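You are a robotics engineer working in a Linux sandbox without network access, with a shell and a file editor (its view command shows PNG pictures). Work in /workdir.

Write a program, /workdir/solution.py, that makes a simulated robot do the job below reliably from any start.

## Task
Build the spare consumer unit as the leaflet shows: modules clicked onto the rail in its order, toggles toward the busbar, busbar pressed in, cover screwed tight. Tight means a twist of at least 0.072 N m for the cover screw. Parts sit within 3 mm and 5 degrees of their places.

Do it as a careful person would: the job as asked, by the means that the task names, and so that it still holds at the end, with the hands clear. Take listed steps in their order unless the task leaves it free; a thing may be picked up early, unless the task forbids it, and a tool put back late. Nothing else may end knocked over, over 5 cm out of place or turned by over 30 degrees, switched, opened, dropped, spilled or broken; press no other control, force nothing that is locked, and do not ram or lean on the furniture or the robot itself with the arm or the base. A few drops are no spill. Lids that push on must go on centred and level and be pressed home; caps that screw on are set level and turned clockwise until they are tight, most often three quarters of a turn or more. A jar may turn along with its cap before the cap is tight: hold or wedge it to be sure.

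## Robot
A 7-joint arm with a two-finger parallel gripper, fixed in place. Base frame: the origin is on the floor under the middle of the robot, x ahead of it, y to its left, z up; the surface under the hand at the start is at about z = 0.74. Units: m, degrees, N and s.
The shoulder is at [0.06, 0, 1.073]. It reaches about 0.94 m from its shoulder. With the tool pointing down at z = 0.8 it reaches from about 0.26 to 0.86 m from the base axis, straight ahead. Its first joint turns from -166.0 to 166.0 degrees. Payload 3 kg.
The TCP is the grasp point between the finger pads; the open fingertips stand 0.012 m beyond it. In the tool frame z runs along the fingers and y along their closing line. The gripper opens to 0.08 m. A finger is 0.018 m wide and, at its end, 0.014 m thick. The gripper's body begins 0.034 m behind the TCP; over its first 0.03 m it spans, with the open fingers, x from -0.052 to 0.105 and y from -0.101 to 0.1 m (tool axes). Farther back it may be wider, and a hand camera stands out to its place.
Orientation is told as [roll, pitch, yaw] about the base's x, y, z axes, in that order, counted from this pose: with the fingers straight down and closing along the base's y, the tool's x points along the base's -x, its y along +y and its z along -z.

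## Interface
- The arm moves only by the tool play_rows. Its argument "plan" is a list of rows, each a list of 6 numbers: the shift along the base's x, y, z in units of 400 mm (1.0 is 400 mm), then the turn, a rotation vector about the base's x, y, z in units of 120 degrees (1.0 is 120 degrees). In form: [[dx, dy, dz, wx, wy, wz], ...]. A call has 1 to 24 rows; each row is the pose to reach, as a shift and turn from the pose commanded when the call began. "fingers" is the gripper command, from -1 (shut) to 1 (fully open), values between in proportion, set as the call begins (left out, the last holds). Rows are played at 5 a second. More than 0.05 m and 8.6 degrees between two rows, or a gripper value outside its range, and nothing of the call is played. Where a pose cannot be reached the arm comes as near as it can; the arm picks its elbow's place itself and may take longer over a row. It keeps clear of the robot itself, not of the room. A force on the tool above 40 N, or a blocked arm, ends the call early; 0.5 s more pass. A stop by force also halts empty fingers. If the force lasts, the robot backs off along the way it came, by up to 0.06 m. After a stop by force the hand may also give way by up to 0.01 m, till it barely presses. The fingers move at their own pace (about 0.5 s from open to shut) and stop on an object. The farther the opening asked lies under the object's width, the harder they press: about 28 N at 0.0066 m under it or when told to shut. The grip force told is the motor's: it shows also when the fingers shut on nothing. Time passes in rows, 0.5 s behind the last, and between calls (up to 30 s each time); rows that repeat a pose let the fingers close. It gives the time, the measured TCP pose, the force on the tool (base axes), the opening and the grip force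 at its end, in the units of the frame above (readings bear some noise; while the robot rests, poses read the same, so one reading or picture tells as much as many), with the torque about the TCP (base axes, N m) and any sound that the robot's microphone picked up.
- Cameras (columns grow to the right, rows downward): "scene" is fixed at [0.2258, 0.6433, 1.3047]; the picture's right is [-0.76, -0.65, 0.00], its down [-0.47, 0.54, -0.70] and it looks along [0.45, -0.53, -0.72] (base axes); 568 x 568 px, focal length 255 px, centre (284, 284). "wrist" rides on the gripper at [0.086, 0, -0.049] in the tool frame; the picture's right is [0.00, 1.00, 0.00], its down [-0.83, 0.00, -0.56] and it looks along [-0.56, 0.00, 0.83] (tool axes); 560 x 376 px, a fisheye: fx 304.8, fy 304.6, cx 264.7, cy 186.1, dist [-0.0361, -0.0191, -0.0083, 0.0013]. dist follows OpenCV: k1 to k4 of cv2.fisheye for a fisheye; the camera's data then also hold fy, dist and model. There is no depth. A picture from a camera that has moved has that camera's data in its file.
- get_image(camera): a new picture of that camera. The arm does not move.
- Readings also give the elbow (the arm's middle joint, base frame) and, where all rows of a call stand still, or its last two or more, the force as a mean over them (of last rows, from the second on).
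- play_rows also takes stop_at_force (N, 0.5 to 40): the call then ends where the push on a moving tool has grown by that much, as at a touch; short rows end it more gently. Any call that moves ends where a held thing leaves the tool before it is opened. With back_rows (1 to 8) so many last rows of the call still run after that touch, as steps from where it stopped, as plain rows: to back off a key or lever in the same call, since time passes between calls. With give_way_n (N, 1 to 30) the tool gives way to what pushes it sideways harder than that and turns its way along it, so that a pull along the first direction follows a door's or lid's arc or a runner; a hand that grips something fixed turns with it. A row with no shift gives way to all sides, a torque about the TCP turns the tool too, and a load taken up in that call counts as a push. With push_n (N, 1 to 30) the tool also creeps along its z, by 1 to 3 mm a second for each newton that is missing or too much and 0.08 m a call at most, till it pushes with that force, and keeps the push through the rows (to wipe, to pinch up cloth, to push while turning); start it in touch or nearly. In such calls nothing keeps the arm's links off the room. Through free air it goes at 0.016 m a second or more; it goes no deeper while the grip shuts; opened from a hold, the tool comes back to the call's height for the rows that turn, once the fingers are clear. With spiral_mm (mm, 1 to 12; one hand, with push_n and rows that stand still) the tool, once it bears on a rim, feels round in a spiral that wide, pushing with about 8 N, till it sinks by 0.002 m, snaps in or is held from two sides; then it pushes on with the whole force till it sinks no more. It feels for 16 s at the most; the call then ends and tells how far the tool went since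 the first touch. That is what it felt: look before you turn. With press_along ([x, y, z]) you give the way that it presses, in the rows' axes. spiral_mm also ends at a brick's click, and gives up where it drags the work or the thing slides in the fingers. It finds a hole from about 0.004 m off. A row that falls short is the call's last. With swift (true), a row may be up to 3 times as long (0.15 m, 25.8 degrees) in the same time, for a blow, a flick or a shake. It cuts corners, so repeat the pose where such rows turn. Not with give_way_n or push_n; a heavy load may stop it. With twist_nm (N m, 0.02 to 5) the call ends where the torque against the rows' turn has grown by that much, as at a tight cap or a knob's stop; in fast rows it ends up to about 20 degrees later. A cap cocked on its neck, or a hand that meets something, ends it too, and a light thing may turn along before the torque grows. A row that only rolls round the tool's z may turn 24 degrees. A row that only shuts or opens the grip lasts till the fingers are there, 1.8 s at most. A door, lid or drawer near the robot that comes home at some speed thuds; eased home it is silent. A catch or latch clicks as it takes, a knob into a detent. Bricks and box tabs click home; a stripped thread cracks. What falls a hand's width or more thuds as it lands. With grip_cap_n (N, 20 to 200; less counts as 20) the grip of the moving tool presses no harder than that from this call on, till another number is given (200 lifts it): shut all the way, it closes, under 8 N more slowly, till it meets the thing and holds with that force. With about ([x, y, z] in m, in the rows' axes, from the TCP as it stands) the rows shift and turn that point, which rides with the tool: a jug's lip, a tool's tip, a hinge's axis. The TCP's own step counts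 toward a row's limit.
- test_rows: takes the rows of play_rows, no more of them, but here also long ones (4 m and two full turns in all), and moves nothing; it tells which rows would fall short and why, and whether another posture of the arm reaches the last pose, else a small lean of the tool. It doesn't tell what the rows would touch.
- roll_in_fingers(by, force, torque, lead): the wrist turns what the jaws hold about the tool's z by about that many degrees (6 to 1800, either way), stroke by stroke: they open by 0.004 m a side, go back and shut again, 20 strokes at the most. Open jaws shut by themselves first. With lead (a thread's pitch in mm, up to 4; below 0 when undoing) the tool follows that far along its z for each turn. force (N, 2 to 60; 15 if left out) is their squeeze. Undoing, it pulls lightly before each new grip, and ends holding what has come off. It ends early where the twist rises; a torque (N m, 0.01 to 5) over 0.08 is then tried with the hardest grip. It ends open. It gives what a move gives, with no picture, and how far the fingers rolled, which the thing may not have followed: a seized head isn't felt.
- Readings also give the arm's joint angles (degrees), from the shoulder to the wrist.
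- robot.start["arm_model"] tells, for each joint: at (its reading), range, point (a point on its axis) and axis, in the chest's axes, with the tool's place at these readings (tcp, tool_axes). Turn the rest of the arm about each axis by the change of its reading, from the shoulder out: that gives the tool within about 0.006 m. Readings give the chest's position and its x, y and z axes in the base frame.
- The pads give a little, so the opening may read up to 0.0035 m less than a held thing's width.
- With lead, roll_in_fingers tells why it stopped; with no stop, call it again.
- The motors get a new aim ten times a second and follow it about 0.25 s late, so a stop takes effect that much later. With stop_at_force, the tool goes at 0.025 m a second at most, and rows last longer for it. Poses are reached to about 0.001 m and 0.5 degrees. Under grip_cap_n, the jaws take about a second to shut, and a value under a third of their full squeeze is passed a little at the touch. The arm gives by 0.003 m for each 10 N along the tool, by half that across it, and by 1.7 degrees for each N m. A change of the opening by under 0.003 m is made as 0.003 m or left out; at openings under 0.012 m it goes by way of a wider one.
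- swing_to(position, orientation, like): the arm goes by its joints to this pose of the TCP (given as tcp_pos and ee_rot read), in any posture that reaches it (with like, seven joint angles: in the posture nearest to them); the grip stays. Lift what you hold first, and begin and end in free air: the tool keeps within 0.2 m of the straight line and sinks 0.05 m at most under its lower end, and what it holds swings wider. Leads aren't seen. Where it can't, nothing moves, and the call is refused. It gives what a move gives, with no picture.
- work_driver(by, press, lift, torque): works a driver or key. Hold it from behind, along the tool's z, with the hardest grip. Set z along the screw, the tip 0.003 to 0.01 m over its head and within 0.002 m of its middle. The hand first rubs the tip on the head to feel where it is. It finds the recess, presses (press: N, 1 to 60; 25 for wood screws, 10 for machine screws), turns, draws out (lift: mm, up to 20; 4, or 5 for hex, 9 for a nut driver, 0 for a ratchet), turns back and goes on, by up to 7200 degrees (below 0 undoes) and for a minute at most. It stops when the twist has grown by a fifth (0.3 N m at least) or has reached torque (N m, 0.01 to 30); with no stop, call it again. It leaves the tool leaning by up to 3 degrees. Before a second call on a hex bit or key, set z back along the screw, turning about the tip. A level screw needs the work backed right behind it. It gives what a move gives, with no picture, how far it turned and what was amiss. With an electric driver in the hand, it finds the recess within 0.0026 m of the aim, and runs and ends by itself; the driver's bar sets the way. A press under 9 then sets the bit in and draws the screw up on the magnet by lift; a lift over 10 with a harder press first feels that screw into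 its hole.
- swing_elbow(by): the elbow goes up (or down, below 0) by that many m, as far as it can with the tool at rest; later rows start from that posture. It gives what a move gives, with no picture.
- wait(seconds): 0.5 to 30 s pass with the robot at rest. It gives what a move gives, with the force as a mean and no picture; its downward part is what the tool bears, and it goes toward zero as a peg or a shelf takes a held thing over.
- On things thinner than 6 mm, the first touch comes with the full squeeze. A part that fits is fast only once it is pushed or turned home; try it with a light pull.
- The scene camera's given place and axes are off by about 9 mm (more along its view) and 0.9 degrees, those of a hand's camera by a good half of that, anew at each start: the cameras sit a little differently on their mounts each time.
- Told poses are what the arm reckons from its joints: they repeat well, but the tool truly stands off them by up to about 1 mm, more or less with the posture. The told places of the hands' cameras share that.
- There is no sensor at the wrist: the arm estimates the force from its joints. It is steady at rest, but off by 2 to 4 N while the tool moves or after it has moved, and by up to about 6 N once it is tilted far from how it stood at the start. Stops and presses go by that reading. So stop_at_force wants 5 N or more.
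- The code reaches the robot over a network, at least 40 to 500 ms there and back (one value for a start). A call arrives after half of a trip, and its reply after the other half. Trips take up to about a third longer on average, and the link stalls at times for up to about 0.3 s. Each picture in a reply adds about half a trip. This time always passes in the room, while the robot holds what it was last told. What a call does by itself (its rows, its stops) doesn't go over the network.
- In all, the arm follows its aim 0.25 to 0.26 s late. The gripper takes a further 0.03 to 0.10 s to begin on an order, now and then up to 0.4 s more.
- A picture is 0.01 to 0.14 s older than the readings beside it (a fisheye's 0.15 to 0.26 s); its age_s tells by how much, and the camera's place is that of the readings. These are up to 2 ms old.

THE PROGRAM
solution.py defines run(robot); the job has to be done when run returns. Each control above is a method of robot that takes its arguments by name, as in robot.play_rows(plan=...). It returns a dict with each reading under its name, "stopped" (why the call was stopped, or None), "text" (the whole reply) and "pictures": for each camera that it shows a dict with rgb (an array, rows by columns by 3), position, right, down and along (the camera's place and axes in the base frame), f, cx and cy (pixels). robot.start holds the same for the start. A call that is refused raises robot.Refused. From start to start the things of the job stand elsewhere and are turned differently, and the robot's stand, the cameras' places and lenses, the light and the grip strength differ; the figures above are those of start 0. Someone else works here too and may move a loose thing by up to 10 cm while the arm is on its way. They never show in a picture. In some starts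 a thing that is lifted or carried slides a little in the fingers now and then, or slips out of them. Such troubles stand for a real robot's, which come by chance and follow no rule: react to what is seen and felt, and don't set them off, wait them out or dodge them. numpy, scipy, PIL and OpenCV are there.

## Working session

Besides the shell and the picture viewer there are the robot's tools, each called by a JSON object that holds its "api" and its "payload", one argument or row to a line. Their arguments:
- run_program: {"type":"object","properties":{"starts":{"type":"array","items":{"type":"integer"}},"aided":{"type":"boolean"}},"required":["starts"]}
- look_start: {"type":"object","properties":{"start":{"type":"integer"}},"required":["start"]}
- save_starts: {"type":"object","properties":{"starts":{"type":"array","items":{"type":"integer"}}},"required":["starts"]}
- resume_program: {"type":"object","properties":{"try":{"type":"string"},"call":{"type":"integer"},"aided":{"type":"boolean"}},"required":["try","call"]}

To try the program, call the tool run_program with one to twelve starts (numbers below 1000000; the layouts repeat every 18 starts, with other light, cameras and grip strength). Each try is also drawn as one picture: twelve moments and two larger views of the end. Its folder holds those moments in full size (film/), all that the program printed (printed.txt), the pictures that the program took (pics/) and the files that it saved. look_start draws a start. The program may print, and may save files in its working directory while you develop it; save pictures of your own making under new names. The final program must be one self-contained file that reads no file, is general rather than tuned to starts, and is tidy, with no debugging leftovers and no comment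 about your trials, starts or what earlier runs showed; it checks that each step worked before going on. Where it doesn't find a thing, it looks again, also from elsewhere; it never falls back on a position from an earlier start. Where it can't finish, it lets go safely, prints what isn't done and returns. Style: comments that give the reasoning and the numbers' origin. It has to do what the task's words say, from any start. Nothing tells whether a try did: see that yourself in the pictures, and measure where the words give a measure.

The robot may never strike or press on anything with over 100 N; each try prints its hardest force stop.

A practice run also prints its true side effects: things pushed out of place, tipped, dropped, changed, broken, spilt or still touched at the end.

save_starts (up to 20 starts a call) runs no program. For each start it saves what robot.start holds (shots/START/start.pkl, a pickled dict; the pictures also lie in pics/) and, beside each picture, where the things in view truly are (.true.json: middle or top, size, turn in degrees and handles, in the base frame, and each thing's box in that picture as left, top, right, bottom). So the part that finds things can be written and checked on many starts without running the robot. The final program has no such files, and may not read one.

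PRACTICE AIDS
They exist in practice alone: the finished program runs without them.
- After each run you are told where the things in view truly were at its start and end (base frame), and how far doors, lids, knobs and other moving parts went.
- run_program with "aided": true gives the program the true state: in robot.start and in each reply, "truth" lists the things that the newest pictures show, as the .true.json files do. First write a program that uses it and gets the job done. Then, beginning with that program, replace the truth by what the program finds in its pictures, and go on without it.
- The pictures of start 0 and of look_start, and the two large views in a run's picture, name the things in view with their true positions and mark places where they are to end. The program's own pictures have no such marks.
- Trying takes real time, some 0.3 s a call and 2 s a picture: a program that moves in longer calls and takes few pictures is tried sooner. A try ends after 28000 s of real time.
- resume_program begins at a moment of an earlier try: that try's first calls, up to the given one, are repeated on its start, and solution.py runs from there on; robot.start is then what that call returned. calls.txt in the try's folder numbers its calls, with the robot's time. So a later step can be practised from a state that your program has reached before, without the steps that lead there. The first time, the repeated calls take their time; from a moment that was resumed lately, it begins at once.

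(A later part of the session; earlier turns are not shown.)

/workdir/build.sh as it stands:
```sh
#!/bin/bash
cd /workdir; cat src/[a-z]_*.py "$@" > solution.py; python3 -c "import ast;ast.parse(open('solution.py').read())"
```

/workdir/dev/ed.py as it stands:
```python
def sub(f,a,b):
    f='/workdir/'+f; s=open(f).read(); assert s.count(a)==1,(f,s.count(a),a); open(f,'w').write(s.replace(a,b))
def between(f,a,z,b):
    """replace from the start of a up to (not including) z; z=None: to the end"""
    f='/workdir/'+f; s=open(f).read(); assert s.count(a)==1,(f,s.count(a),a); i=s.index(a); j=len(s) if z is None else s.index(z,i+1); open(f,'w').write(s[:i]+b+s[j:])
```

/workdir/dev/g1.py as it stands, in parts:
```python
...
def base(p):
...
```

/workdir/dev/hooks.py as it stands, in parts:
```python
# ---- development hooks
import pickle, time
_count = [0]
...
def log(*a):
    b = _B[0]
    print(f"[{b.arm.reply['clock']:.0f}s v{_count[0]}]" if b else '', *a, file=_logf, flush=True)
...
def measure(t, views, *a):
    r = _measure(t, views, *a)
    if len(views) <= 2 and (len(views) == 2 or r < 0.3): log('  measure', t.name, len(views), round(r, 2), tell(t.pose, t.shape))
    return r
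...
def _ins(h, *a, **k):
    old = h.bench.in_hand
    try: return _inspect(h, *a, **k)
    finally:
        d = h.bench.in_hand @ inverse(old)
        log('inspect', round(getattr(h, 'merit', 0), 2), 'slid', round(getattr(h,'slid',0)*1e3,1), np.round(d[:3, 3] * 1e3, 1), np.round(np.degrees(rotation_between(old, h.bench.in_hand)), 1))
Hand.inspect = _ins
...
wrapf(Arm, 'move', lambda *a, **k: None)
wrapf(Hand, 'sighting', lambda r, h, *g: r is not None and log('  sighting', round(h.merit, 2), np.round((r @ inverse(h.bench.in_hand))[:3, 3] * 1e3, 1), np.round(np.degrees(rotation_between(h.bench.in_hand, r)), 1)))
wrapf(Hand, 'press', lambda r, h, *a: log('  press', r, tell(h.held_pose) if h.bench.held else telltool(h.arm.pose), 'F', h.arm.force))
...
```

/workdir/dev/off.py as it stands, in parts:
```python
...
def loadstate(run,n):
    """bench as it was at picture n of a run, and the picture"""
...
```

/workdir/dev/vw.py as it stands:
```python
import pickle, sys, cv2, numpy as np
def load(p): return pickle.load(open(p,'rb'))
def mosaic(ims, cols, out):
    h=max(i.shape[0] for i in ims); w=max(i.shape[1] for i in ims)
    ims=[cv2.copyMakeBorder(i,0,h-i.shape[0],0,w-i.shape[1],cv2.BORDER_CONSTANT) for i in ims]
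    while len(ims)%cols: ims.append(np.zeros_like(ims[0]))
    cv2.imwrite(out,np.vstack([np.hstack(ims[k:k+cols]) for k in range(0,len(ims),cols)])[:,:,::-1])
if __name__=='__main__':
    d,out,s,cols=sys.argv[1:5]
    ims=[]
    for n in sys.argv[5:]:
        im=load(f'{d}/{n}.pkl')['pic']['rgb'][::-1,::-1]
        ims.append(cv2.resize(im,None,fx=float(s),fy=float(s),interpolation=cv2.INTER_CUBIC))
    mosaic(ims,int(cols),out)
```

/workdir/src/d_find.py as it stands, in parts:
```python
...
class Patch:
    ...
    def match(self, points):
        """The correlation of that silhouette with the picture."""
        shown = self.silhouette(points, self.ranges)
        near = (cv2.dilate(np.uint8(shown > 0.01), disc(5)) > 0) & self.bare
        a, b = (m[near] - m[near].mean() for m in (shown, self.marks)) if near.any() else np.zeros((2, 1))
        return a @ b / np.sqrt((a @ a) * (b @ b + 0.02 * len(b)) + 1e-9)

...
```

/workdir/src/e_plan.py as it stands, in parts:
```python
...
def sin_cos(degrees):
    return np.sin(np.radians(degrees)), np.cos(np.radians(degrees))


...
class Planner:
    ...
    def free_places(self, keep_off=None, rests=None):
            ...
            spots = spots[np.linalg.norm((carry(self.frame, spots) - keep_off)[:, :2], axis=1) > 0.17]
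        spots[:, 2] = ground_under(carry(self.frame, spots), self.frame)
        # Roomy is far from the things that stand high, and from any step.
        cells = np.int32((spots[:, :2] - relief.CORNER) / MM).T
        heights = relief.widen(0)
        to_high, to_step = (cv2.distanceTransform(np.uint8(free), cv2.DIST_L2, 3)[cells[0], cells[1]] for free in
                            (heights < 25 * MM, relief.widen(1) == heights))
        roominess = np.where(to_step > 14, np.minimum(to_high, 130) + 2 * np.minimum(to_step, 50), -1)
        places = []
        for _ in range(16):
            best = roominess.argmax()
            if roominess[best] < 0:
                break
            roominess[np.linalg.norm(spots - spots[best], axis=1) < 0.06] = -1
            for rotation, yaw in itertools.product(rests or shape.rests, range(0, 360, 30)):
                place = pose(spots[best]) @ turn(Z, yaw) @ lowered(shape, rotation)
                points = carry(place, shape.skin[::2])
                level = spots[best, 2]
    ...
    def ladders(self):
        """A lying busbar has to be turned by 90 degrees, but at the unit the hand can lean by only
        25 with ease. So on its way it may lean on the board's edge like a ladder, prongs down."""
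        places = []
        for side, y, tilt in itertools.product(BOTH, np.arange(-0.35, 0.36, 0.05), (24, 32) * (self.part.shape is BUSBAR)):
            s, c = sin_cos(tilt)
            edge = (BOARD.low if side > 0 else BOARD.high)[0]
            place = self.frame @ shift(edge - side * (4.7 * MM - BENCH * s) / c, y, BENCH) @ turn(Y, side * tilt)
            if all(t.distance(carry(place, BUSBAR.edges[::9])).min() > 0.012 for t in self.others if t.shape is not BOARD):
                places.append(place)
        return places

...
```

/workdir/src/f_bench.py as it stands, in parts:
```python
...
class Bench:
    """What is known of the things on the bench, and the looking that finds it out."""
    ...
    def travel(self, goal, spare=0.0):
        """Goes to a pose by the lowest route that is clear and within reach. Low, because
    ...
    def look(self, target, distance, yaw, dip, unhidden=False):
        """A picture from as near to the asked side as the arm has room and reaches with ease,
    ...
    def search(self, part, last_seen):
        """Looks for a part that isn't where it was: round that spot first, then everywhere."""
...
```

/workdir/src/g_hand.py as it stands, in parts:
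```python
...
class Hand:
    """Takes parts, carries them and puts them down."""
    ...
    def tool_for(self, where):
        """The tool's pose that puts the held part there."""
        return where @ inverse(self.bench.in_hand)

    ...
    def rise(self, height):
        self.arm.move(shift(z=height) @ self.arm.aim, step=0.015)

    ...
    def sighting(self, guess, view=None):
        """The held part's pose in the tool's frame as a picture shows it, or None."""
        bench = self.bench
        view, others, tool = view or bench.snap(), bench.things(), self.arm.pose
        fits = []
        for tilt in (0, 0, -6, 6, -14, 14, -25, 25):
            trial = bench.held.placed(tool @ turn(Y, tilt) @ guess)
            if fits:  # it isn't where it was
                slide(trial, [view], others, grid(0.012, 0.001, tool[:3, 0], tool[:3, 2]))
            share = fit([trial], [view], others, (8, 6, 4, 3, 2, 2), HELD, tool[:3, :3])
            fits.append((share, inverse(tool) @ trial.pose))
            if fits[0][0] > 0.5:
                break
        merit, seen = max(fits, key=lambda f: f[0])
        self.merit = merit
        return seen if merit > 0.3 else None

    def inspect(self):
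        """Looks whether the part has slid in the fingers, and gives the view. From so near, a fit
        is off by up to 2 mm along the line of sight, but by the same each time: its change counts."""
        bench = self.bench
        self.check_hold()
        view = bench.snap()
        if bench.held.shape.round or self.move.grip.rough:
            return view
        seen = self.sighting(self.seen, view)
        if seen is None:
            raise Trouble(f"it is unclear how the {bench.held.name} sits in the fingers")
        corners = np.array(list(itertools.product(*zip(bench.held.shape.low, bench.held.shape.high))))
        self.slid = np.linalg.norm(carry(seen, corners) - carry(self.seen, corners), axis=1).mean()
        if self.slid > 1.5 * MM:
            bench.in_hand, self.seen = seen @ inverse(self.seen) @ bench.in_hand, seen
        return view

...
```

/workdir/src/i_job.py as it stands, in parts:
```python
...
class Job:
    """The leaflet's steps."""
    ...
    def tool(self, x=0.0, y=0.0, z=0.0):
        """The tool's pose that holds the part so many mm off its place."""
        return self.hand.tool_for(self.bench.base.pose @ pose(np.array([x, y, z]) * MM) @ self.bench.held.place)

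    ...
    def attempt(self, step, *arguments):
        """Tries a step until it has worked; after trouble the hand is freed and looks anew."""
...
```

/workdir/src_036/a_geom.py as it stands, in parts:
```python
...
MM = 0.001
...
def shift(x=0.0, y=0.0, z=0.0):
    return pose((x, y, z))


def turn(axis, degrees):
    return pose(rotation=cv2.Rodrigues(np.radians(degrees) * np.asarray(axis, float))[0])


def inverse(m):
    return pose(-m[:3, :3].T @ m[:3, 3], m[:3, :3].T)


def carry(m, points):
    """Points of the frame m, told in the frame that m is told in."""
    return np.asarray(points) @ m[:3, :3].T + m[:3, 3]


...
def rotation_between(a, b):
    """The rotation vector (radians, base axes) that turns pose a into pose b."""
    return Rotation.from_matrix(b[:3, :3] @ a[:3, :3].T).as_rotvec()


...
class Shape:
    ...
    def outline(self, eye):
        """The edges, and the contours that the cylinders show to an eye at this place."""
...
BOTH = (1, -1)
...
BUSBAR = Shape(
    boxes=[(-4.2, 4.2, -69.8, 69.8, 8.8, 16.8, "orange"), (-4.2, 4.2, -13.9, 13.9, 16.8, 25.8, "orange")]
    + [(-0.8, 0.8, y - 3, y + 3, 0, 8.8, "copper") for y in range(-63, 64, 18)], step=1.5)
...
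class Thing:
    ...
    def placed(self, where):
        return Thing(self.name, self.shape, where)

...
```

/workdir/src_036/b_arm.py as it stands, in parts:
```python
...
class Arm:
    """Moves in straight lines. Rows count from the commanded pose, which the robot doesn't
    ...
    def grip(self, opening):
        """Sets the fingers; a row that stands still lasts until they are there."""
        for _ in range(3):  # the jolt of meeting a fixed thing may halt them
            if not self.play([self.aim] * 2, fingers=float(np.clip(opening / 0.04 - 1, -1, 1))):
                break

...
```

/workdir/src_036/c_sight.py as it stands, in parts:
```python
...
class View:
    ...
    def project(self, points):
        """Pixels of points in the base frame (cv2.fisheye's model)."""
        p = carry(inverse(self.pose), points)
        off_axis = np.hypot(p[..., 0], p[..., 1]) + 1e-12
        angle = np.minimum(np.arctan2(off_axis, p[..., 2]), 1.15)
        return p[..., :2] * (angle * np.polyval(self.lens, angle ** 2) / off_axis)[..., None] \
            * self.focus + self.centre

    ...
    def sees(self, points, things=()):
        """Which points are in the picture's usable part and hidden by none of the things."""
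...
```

View /workdir/pics/a.png

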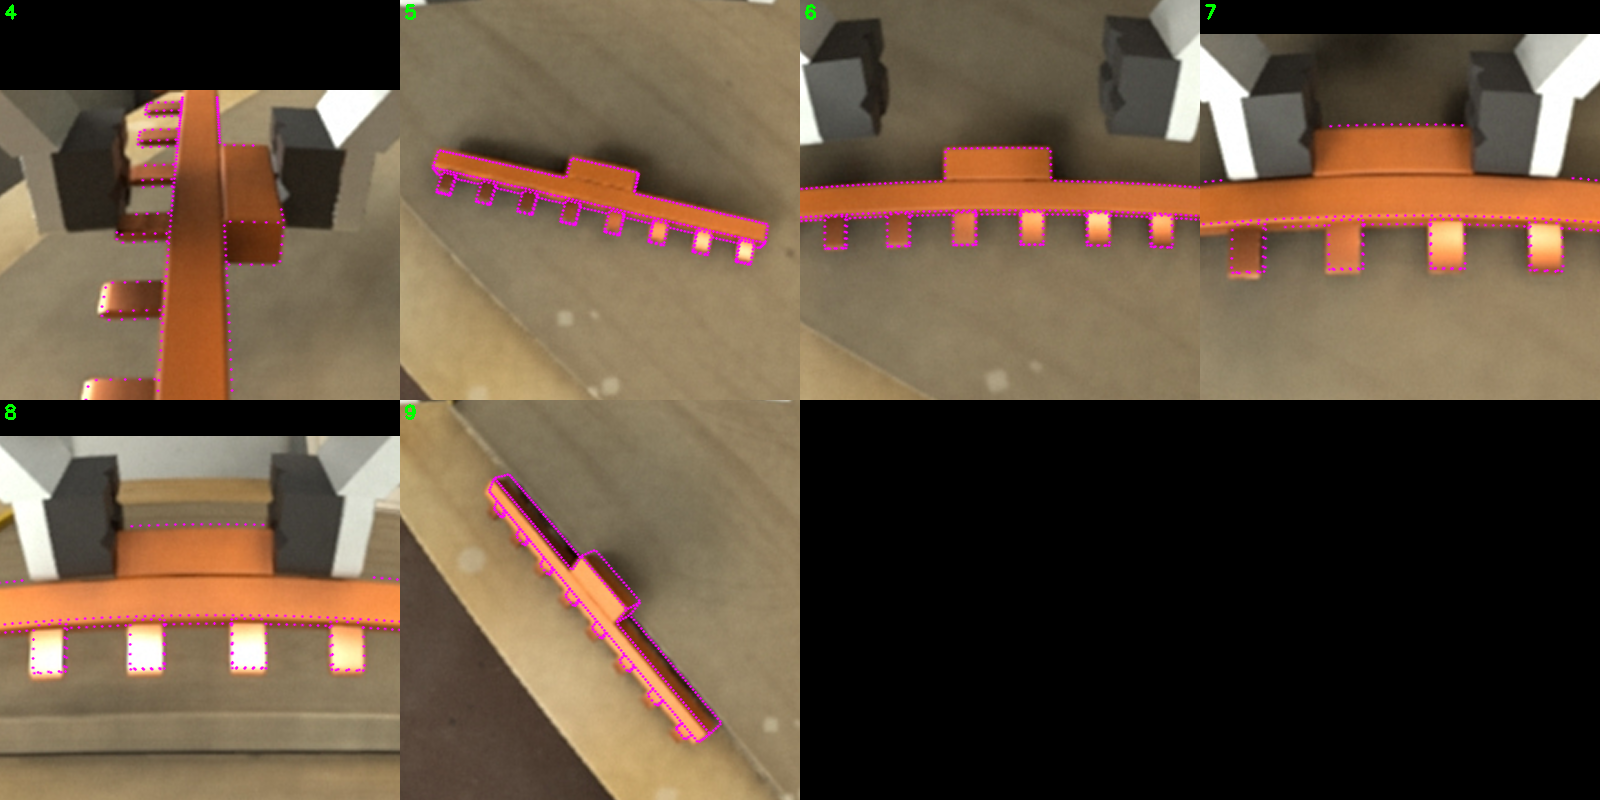

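```bash
cd /workdir; export OMP_NUM_THREADS=1; cat > dev/q4.py <<'E'
from off import *
import re
for run in sys.argv[1:]:
    L=open(f'/workdir/runs/{run}/log.txt').read().split('\n')
    first=None
    for i,l in enumerate(L):
        m=re.match(r'\[\d+s v(\d+)\] (take True|inspect)',l)
        if not m: continue
        n=int(m[1]); b,v=loadstate(run,n)
        if b.held is None or b.held.shape.round: first=None; continue
        h=Hand(b)
        if m[2]=='take True':
            first=h.sighting(b.in_hand,v); continue
        if first is None: continue
        s=h.sighting(first,v)
        if s is None: print(run,n,'none'); continue
        sh=b.held.shape
        corners=np.array(list(itertools.product(*zip(sh.low,sh.high))))
        slid=np.linalg.norm(carry(s,corners)-carry(first,corners),axis=1).mean()
        t=b.held.placed(v.tool@first); pts,px,nrm=v.outline(t,[])
        px2=v.project(carry(v.tool@s@inverse(t.pose),pts))
        d=np.linalg.norm(px2-px,axis=1)
        if slid>.001 or d.mean()>1.5: print(run,n,b.held.name[:8],'slid %.1f'%(slid*1e3),'px %.1f %.1f'%(d.mean(),np.median(d)),((carry(s,sh.middle)-carry(first,sh.middle))*1e3).round(1),np.degrees(rotation_between(first,s)).round(0),round(h.merit,2))
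E
(./o q4.py 037_start57 036_start38 036_start44 036_start47 036_start53 036_start55 036_start57 036_start60 > /tmp/a1 2>&1 & ./o q4.py $(cd runs; ls -d 034_*) > /tmp/a2 2>&1; wait); cat /tmp/a1 /tmp/a2 | sort -k5 -n | awk '{print}' | tail -70
```

```text
034_start45 38 main swi slid 0.9 px 2.7 2.8 [ 0.  -0.8  0.1] [-0.  0. -0.] 0.67
034_start45 56 main swi slid 1.1 px 3.1 3.1 [0.9 0.3 0.4] [-0.  0.  0.] 0.77
034_start45 60 main swi slid 1.6 px 5.1 5.1 [-0.5 -1.5 -0.1] [-0.  0. -0.] 0.65
034_start45 64 main swi slid 1.0 px 2.4 2.4 [ 0.8  0.6 -0. ] [-0. -0.  0.] 0.54
034_start45 84 blue bre slid 0.9 px 1.8 1.9 [ 0.4 -0.6 -0.1] [-0. -1.  0.] 0.69
034_start45 92 yellow b slid 1.7 px 4.0 3.8 [-0.2 -0.6 -0.3] [-0.  2. -0.] 0.83
034_start45 96 yellow b slid 0.7 px 1.9 2.0 [ 0.2 -0.6 -0.2] [-0. -0.  0.] 0.74
034_start47 45 main swi slid 1.2 px 2.3 2.4 [-0.2 -0.3  1.1] [-0.  0.  0.] 0.65
034_start47 49 main swi slid 0.9 px 2.8 3.0 [ 0.1 -0.8  0.4] [-0. -0. -0.] 0.7
034_start47 53 main swi slid 0.7 px 1.8 1.8 [ 0.5 -0.1  0.4] [ 0. -0.  0.] 0.63
034_start47 72 safety s slid 0.5 px 1.6 1.6 [ 0.1 -0.5  0.2] [-0. -0. -0.] 0.85
034_start47 92 blue bre slid 2.1 px 2.7 2.1 [-1.7 -0.2  0.4] [ 0. -1. -2.] 0.73
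034_start53 102 yellow b slid 1.3 px 3.6 3.5 [0.4 1.2 0.2] [-0.  0. -0.] 0.72
034_start53 32 main swi slid 1.2 px 1.9 2.0 [-0.2 -0.1 -0.9] [-0. -1.  1.] 0.57
034_start53 45 yellow b slid 1.5 px 3.1 3.1 [ 0.6  0.9 -0.1] [ 0. -2.  0.] 0.78
034_start53 49 safety s slid 5.4 px 23.5 21.8 [ 1.7 -0.7  4.8] [ 0. -3.  1.] 0.72
034_start53 53 safety s slid 2.3 px 4.1 4.2 [1.5 0.3 0.2] [-1. -0. -2.] 0.53
034_start53 57 safety s slid 0.6 px 1.7 1.7 [ 0.1 -0.5 -0.4] [-0. -0. -0.] 0.64
034_start53 61 green br slid 2.2 px 2.0 1.4 [ 0.1 -0.1 -1.1] [-0. -3. -0.] 0.72
034_start53 76 blue bre slid 0.7 px 1.7 1.7 [-0.2 -0.5 -0.2] [-0. -0. -0.] 0.67
034_start53 80 blue bre slid 4.2 px 5.8 4.0 [-3.1 -0.  -0.2] [-1. -6. -0.] 0.62
034_start53 85 blue bre slid 1.0 px 1.0 1.0 [-0.1 -0.1  0.1] [-0. -1. -1.] 0.65
036_start38 45 green br slid 0.8 px 1.5 1.6 [-0.4 -0.5  0.2] [ 0.  0. -1.] 0.72
036_start44 27 main swi slid 1.0 px 1.8 1.6 [-0.1  0.5  0.7] [ 0.  1. -0.] 0.86
036_start44 31 main swi slid 1.3 px 3.6 3.8 [-0.8  1.   0.3] [-0. -0. -0.] 0.79
036_start44 40 yellow b slid 1.0 px 1.2 0.8 [-0.7 -0.   0.4] [-1. -0. -1.] 0.74
036_start44 44 safety s slid 0.6 px 1.8 1.9 [0.1 0.4 0.4] [0. 0. 0.] 0.73
036_start44 86 yellow b slid 1.0 px 2.0 2.0 [-0.8 -0.1 -0.3] [ 0. -0.  0.] 0.66
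036_start47 117 blue bre slid 1.5 px 3.6 3.8 [-0.9  0.9 -0.3] [0. 1. 0.] 0.78
036_start47 79 safety s slid 0.8 px 2.2 2.1 [-0.4 -0.7  0.1] [-0. -0. -0.] 0.86
036_start47 87 safety s slid 0.7 px 1.8 1.8 [ 0.3 -0.2  0.5] [ 0. -0.  0.] 0.6
036_start47 91 green br slid 0.8 px 2.0 2.1 [-0.4  0.4 -0.3] [ 0. -0.  1.] 0.66
036_start47 99 blue bre slid 25.1 px 18.7 14.3 [-1.3 -0.9 -9.5] [  1. -35.   1.] 0.68
036_start53 103 yellow b slid 0.9 px 1.8 1.8 [-0.3 -0.6  0.3] [-1. -0. -0.] 0.8
036_start53 65 safety s slid 1.5 px 2.5 2.7 [ 1.1 -0.5 -0.9] [ 0.  1. -0.] 0.51
036_start53 69 safety s slid 1.4 px 2.6 2.4 [ 1.3  0.5 -0. ] [-0. -0. -1.] 0.7
036_start53 78 green br slid 1.6 px 1.6 1.6 [ 0.4  0.3 -0.8] [-0. -2. -1.] 0.78
036_start53 82 red brea slid 1.1 px 1.7 1.7 [-0.   0.2 -0.6] [ 1. -1.  1.] 0.75
036_start53 90 blue bre slid 1.3 px 1.1 1.1 [-1.   0.1  0.8] [0. 0. 0.] 0.72
036_start55 67 blank mo slid 1.0 px 1.5 1.5 [-0.3  0.3  0.8] [0. 0. 0.] 0.82
036_start57 38 main swi slid 1.8 px 5.6 5.8 [-1.7 -0.1 -0.3] [ 0. -0.  0.] 0.72
036_start57 42 main swi slid 0.8 px 2.1 2.1 [ 0.2  0.7 -0.3] [-0. -0. -0.] 0.6
036_start57 55 green br slid 1.2 px 1.5 1.3 [ 0.1 -0.3 -0.2] [-0. -2.  1.] 0.73
036_start57 79 blank mo slid 0.9 px 1.7 1.6 [ 0.4 -0.3  0.2] [-0.  1. -1.] 0.79
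036_start57 83 blank mo slid 1.0 px 2.5 2.5 [-0.5  0.7 -0.3] [-0. -0. -0.] 0.83
036_start60 29 main swi slid 0.7 px 1.9 1.8 [-0.4  0.6 -0.1] [ 0. -0. -0.] 0.65
036_start60 37 green br slid 1.2 px 1.9 1.9 [ 0.6  0.7 -0.6] [-0. -0. -1.] 0.71
036_start60 49 blue bre slid 1.5 px 2.2 2.3 [ 1.3  0.4 -0.2] [-0. -1. -0.] 0.75
036_start55 76 busbar slid 0.7 px 2.0 2.1 [-0.5 -0.  -0.4] [-0.  0.  0.] 0.8
034_start44 99 busbar slid 0.8 px 2.1 2.2 [-0.4 -0.  -0.6] [-0. -1. -0.] 0.8
036_start47 168 cover slid 0.8 px 1.6 1.6 [ 0.6 -0.1  0.3] [ 0.  0. -0.] 0.69
036_start57 87 busbar slid 0.8 px 2.4 2.4 [ 0.  -0.6 -0.4] [0. 0. 0.] 0.78
036_start47 155 busbar slid 1.0 px 1.6 1.6 [-0.9 -0.2  0.3] [-0.  2. -0.] 0.79
036_start47 163 busbar slid 1.0 px 1.5 1.5 [-0.9 -0.3  0.3] [-0.  1. -0.] 0.79
036_start60 89 busbar slid 1.0 px 2.8 2.9 [ 0.8 -0.3  0.4] [-0. -1. -0.] 0.78
036_start44 94 busbar slid 1.1 px 2.4 2.5 [-0.9  0.2 -0.3] [-0.  0. -0.] 0.78
036_start47 151 busbar slid 1.1 px 1.8 1.8 [-0.9 -0.5  0.3] [-0.  0. -0.] 0.8
037_start57 4 busbar slid 1.1 px 3.1 2.9 [ 0.9 -0.5  0.3] [-0.  0.  0.] 0.74
036_start47 147 busbar slid 1.3 px 2.3 2.6 [-0.4 -1.   0.3] [-0. -3. -0.] 0.82
036_start47 159 busbar slid 1.5 px 3.1 3.0 [-1.3 -0.6 -0.1] [-0.  2. -0.] 0.77
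034_start36 80 busbar slid 1.6 px 2.7 3.1 [-0.6 -1.2  0.8] [-0.  1. -0.] 0.82
034_start41 86 busbar slid 1.6 px 1.7 1.7 [-0.4  0.3 -0.3] [-0. -6. -0.] 0.69
034_start47 118 busbar slid 1.6 px 2.7 2.9 [-1.3 -0.8  0.2] [-0.  2. -0.] 0.8
034_start47 114 busbar slid 1.8 px 1.6 1.6 [ 0.8 -0.2 -1.2] [-1.  1.  0.] 0.76
036_start53 117 busbar slid 1.8 px 1.9 1.6 [-1.3 -0.4  1.2] [0. 0. 0.] 0.69
034_start36 76 busbar slid 2.3 px 2.6 2.3 [-2.   0.7  0.8] [ 0. -0.  0.] 0.76
036_start55 80 busbar slid 2.3 px 3.7 3.9 [ 0.1  1.4 -0.2] [-0. -8. -0.] 0.81
037_start57 8 busbar slid 2.4 px 2.0 1.8 [ 0.6 -0.1 -1.4] [-0. -9.  0.] 0.69
034_start45 104 busbar slid 2.5 px 4.9 5.2 [-0.5 -1.7  1.8] [-0.  1. -0.] 0.78
036_start60 93 busbar slid 2.8 px 2.5 2.5 [-1.8  0.   2.2] [-0. -0. -0.] 0.78
```

```bash
cd /workdir; export OMP_NUM_THREADS=1; cat > /tmp/e1.py <<'E'
from ed import *
f='src/g_hand.py'
between(f,'''        corners = np.array(list(itertools.product(*zip(bench.held.shape.low''','''        return view

    def press''','''        # A slide along the pads shows in the picture's rows; the fit's own scatter stays under 3.
        old, new = (carry(view.tool @ m, bench.held.shape.edges) for m in (self.seen, seen))
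        shown = view.sees(old)
        rows = np.abs(view.project(new) - view.project(old))[shown, 1]
        if rows.mean() > 3 and np.linalg.norm(new - old, axis=1).mean() > 1.5 * MM:
            bench.in_hand, self.seen = seen @ inverse(self.seen) @ bench.in_hand, seen
''')
sub(f,'''        self.merit = merit
''','')
sub('src/e_plan.py','''        for side, y, tilt in itertools.product(BOTH, np.arange(-0.35, 0.36, 0.05), (24, 32) * (self.part.shape is BUSBAR)):
            s, c = sin_cos(tilt)
''','''        for side, y in itertools.product(BOTH, np.arange(-0.35, 0.36, 0.05)) if self.part.shape is BUSBAR else ():
''')
sub('src/e_plan.py','''        places = []
        for side, y in''','''        places, tilt = [], 28
        s, c = sin_cos(tilt)
        for side, y in''')
sub('dev/hooks.py','''log('inspect', round(getattr(h, 'merit', 0), 2), 'slid', round(getattr(h,'slid',0)*1e3,1), ''','''log('inspect', ''')
sub('dev/hooks.py','''log('  sighting', round(h.merit, 2), ''','''log('  sighting', ''')
sub('dev/hooks.py','''    if len(views) <= 2 and (len(views) == 2 or r < 0.3): log''','''    if len(views) <= 3 and (len(views) >= 2 or r < 0.3) and sys._getframe(1).f_code.co_name != 'rolled_fits': log''')
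sub('dev/hooks.py','import pickle, time','import pickle, time, sys')
E
PYTHONPATH=dev python3 /tmp/e1.py; sed -n 1,200p src/c_sight.py | sed -n '/^class View/,/^def nudged/p' | head -150
```

```text
class View:
    """One picture of the hand camera, with all that is needed to measure in it."""

    def __init__(self, picture, tool, opening, mount):
        axes = np.transpose([picture[k] for k in ("right", "down", "along")])
        self.told = pose(picture["position"], Rotation.from_matrix(axes).as_matrix())
        self.mount, self.tool = mount, tool
        self.hand = Thing("hand", Boxes(hand_shape(opening)), tool)
        self.focus = np.array([picture["f"], picture["fy"]])
        self.centre = np.array([picture["cx"], picture["cy"]])
        self.lens = np.r_[np.array(picture["dist"])[::-1], 1.0]
        self.rgb = cv2.GaussianBlur(np.float32(picture["rgb"]), (0, 0), 0.7)
        # In 64ths of a grey level for each pixel; small types keep many views light.
        self.slopes = [np.int16(8 * cv2.Sobel(self.rgb, cv2.CV_32F, *d)) for d in ((1, 0), (0, 1))]

    @property
    def pose(self):
        return self.told @ self.mount.pose

    def paints(self):
        white = self.mount.white
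        if white is None:  # the unit, its cover or the leaflet is then the brightest thing
            pixels = self.rgb[self.rgb.max(2) < 248]
            white = np.median(pixels[pixels[:, 2] >= np.percentile(pixels[:, 2], 96)], 0)
        return {paint: np.uint8(255 * like) for paint, like in paint_maps(self.rgb, white).items()}

    def paint(self, paint, pixels):
        return self.sample(self.paints[paint], pixels) / np.float32(255)

    def tone(self, on_white):
        """A measure in which steel is some 0.2 lower than the ground that it lies on: on the
        warm wood the ratio of red to blue, on white the brightness."""
        log = np.log(self.rgb + 4)
        return 0.5 * log[..., 1] if on_white else log[..., 0] - log[..., 2]

    def distances(self, paint):
        """For each pixel, how many pixels away the paint shows."""
        return cv2.distanceTransform(np.uint8(self.paints[paint] < 100), cv2.DIST_L2, 5)

    def project(self, points):
        """Pixels of points in the base frame (cv2.fisheye's model)."""
        p = carry(inverse(self.pose), points)
        off_axis = np.hypot(p[..., 0], p[..., 1]) + 1e-12
        angle = np.minimum(np.arctan2(off_axis, p[..., 2]), 1.15)
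        return p[..., :2] * (angle * np.polyval(self.lens, angle ** 2) / off_axis)[..., None] \
            * self.focus + self.centre

    def rays(self, pixels):
        flat = (np.asarray(pixels) - self.centre) / self.focus
        bent = np.linalg.norm(flat, axis=-1, keepdims=True)
        angle = bent
        for _ in range(6):
            angle = np.minimum(bent / np.polyval(self.lens, angle ** 2), 1.15)
        return np.concatenate([unit(flat) * np.sin(angle), np.cos(angle)], -1) @ self.pose[:3, :3].T

    def on_level(self, pixels, height):
        eye, rays = self.pose[:3, 3], self.rays(pixels)
        return eye + rays * ((height - eye[2]) / np.minimum(rays[..., 2:], -0.05))

    def sees(self, points, things=()):
        """Which points are in the picture's usable part and hidden by none of the things."""
        camera = self.pose
        eye = camera[:3, 3]
        ranges = np.linalg.norm(points - eye, axis=1)
        rays = (points - eye) / ranges[:, None]
        pixels = self.project(points)
        # The lens's image circle ends a little beyond 52 degrees off its axis.
        seen = (rays @ camera[:3, 2] > 0.615) & (pixels > 3).all(1) \
            & (pixels < np.array(self.rgb.shape[1::-1]) - 4).all(1)
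        for thing in (self.hand, *things):
            toward = thing.middle - eye
            along = np.clip(rays @ toward, 0, ranges)
            near = seen & (np.linalg.norm(rays * along[:, None] - toward, axis=1) < thing.shape.radius)
            if near.any():
                seen[near] = thing.depth(eye, rays[near]) > ranges[near] - 0.4 * MM
        return seen

    def sample(self, image, pixels):
        flat = np.float32(pixels).reshape(-1, 2)
        if not len(flat):
            return np.zeros(pixels.shape[:-1] + image.shape[2:], np.float32)
        padded = np.resize(flat, (-(-len(flat) // 1024), 1024, 2))  # remap limits each side's length
        values = cv2.remap(image, padded, None, cv2.INTER_LINEAR, borderMode=cv2.BORDER_REPLICATE)
        return values.reshape(-1, *image.shape[2:])[:len(flat)].reshape(*pixels.shape[:-1], *image.shape[2:])

    def outline(self, thing, others):
        """The thing's edge points that this picture shows: points, pixels and pixel normals."""
        points, tangents = thing.shape.outline(carry(inverse(thing.pose), self.pose[:3, 3]))
        points, tangents = carry(thing.pose, points), tangents @ thing.pose[:3, :3].T
        seen = self.sees(points, (thing, *others))
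        points, pixels = points[seen], self.project(points[seen])
        along = unit(self.project(points + 0.1 * MM * tangents[seen]) - pixels)
        return points, pixels, along[:, ::-1] * (1, -1)

    def faces(self, thing, others):
        """Points on the thing's faces that the picture shows well, and their paints."""
        points = carry(thing.pose, thing.shape.skin)
        facing = (unit(self.pose[:3, 3] - points) * (thing.shape.normals @ thing.pose[:3, :3].T)).sum(1) > 0.4
        facing[facing] = self.sees(points[facing], (thing, *others))
        return points[facing], thing.shape.skin_paints[facing]

    def contrast(self, pixels, normals):
        """The colour's slope across each normal; zero where the slope runs another way."""
        gx, gy = (self.sample(slope, pixels) / np.float32(64) for slope in self.slopes)
        nx, ny = normals[..., :1], normals[..., 1:]
        across = np.sqrt(((gx * nx + gy * ny) ** 2).mean(-1))
        along = np.sqrt(((gy * nx - gx * ny) ** 2).mean(-1))
        return np.where(along < 0.7 * across, across, 0)

    def nearest_edges(self, pixels, normals, reach):
        """For each point, the pixels along its normal to the likeliest edge, and a weight."""
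        offsets = np.arange(-reach - 0.7, reach + 0.71, 0.7)
        profile = self.contrast(pixels[:, None] + offsets[:, None] * normals[:, None], normals[:, None])
        left, peak, right = profile[:, :-2], profile[:, 1:-1], profile[:, 2:]
        # The pictures' grain makes slopes of up to about 1.5 grey levels a pixel.
        merit = np.sqrt(peak) * np.exp(-1.5 * (offsets[1:-1] / reach) ** 2) \
            * ((peak >= left) & (peak > right) & (peak > 1.5))
        best = (np.arange(len(pixels)), merit.argmax(1))
        a, b, c = left[best], peak[best], right[best]
        fraction = np.where(a * c > 0, 0.5 * (a - c) / np.minimum(a - 2 * b + c, -1e-6), 0)
        return offsets[1:-1][best[1]] + 0.7 * fraction, np.minimum(b / 8, 1) * (merit[best] > 0)


# How far a fit may move a thing at a time: x, y, z, then the turns about them (radians).
FREE = np.array([0.005, 0.005, 0.005, 0.1, 0.1, 0.1])
LEVEL = np.array([0.005, 0.005, 0.005, 1e-6, 1e-6, 0.1])
RESTING = np.array([0.005, 0.005, 1e-6, 1e-6, 1e-6, 0.1])
# The hand camera is off its told place by about 5 mm and half a degree.
MOUNT_SPREAD = np.array([0.005] * 3 + [0.01] * 3)


def fit(things, views, others=(), reaches=(5, 3, 2, 1.5), give=FREE, axes=np.eye(3), mount=None):
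    """Moves the things as one, and the camera's mount if given, until their edges lie on
```

```bash
cd /workdir; python3 - <<'E'
import glob,re
for d in sorted(glob.glob('runs/0[1-3][0-9]_start*/log.txt')):
    L=open(d).read().replace('np.float64','').split('\n')
    if '035_' in d: continue
    takes=sum('take True' in l for l in L); out=[]
    for i,l in enumerate(L):
        if '    !' in l and 'left the tool' in l or 'is not in the fingers' in l and 'take TROUBLE' in l:
            mv=[x for x in L[:i] if ' move ' in x and '->' in x]
            if not mv: continue
            t=float(l[1:l.index('s ')]); tk=[x for x in L[:i] if 'take True' in x or 'lowered' in x]
            dt=t-float(tk[-1][1:tk[-1].index('s ')]) if tk else -1
            name=re.search(r'move (.*?) \(',mv[-1])[1]
            f=[x for x in L[i:i+40] if 'find '+name in x]
            row=re.search(r'row (\d+)',l)
            out.append(f"   {name} row{row and row[1]} dt{dt:.0f} {'thud' if 'thud' in l else ''} from{re.search(r'[(].*?[)]',mv[-1])[0]} {f[0].split(name)[1][:60] if f else ''}")
    if out: print(d[5:-8],takes); print('\n'.join(out))
E
```

```text
011_start6 3
   red breaker row4 dt42  from(15.2,190.1,37.6) 
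012_start11 19
   safety switch row4 dt2  from(-12.8,293.0,17.7)  0.78 (-1.7,298.8,17.7) up[0.0, -1.0, 0.0] yaw-62.8
   safety switch row4 dt48  from(-1.7,298.8,17.7)  0.78 (-2.6,301.0,17.7) up[0.0, -1.0, 0.0] yaw-61.3
033_start18 10
   screwdriver row6 dt2  from(-113.2,-294.8,13.2)  0.32 (-125.5,-210.7,13.2) up[0.0, 1.0, 0.05] yaw-177.6
034_start41 19
   cover screw row2 dt2  from(-201.8,-277.4,-1.6) 
034_start44 20
   safety switch row6 dt2 thud from(-9.7,-480.0,25.9)  0.68 (-34.6,-465.4,25.6) up[-0.0, -0.0, 1.0] yaw18.1
034_start45 22
   main switch row4 dt3  from(-19.2,-500.2,25.7)  0.69 (-16.9,-500.8,25.6) up[0.0, -0.0, 1.0] yaw-39.1
   main switch row4 dt1  from(-16.9,-500.8,25.6)  0.7 (39.4,-471.2,5.7) up[0.0, -1.0, 0.0] yaw-46.6
   cover screw row5 dt7 thud from(-150.2,373.9,3.7) 
   cover screw row4 dt3  from(1.5,116.9,72.3) 
034_start53 15
   yellow breaker row4 dt3  from(15.0,390.0,37.6)  0.45 (15.2,389.5,37.6) up[0.0, -0.0, 1.0] yaw-0.7
   red breaker row7 dt2 thud from(14.9,190.1,37.6)  0.56 (12.6,144.1,37.6) up[0.0, 0.0, 1.0] yaw2.4
   yellow breaker row4 dt3  from(-115.1,244.9,37.7)  0.57 (-113.9,245.1,37.7) up[-0.0, 0.0, 1.0] yaw0.7
   blank module row15 dt4  from(-115.1,340.1,34.0)  0.73 (-18.6,156.0,31.0) up[0.47, 0.78, -0.42] yaw-138.8
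036_start38 12
   blue breaker row9 dt2 thud from(-114.8,384.9,37.7)  0.66 (-83.5,287.1,37.6) up[0.0, 0.0, 1.0] yaw0.2
036_start44 27
   blue breaker row4 dt2  from(-115.1,195.0,37.7)  0.8 (-116.4,196.2,37.6) up[0.0, 0.0, 1.0] yaw-0.4
   yellow breaker row4 dt3  from(-129.4,120.1,37.4)  0.46 (-129.1,122.2,37.6) up[0.0, 0.0, 1.0] yaw60.3
   cover screw row3 dt1  from(-45.1,-375.9,3.7) 
036_start53 24
   safety switch row6 dt2  from(66.5,322.1,17.7)  0.77 (61.4,297.0,17.7) up[-0.0, -1.0, 0.0] yaw2.8
   red breaker row6 dt2  from(14.9,190.2,37.7)  0.61 (-32.3,169.2,37.6) up[0.0, 0.0, 1.0] yaw0.4
036_start60 14
   blank module row4 dt2  from(-115.0,339.9,34.0)  0.69 (-112.6,338.5,34.0) up[0.0, 0.0, 1.0] yaw0.9
```

```bash
cd /workdir; cat > dev/t13.py <<'E'


def run(robot):
    import os
    k = int(os.getcwd().split('start')[-1]); rng = np.random.default_rng(k)
    arm = Arm(robot); b = Bench(arm); hand = Hand(b); job = Job(hand)
    try:
        job.attempt(b.get_to_know)
        n = {0: 0, 1: 0, 7: 1, 10: 2, 12: 1, 13: 3, 15: 2}[k]
        for m in b.modules[:n]: job.attempt(job.mount_module, m)
        order = {0: (0, 2, 8), 1: (1, 4, 3), 7: (1, 6, 8), 10: (2, 8, 4), 12: (8, 3, 1), 13: (3, 4, 6), 15: (6, 2, 5)}[k]
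        for i, y in zip(order, rng.permutation([-25, 40, 112])):
            m = b.modules[i]
            job.attempt(hand.fetch, m)
            at = b.base.pose @ shift(rng.uniform(-.06, .02), (y + rng.uniform(-15, 15)) * MM, 0.095) @ turn(Z, rng.uniform(-20, 20)) @ turn(X, rng.choice([-1, 1]) * rng.uniform(5, 22))
            b.travel(hand.tool_for(at))
            arm.grip(0.07); b.held = None; m.pose = None; hand.rise(0.08)
            x, y, _ = carry(inverse(b.frame), at[:3, 3]); first = _count[0] + 1
            for dx, dy, yaw in ((-0.05, 0, 0), (0, -0.06, -60), (0.04, 0, 0), (0, 0.06, 70)):
                b.look(b.at(x + dx, y + dy), 0.28, b.heading + yaw, 78)
            b.look(b.at(x, y), 0.25, b.heading + 30, 55)
            truth = robot.get_image(camera='wrist').get('truth')
            pickle.dump(truth, open(f'truth{first}.pkl', 'wb'))
            log('DROP', i, m.name, first, round(x * 1e3), round(y * 1e3), dict(arm.heard))
    except Trouble as e:
        print('TROUBLE', e)
    print('cpu', round(time.process_time()), 'clock', arm.reply['clock'])
E
./build.sh dev/hooks.py dev/t13.py
```

```text
(no output)
```

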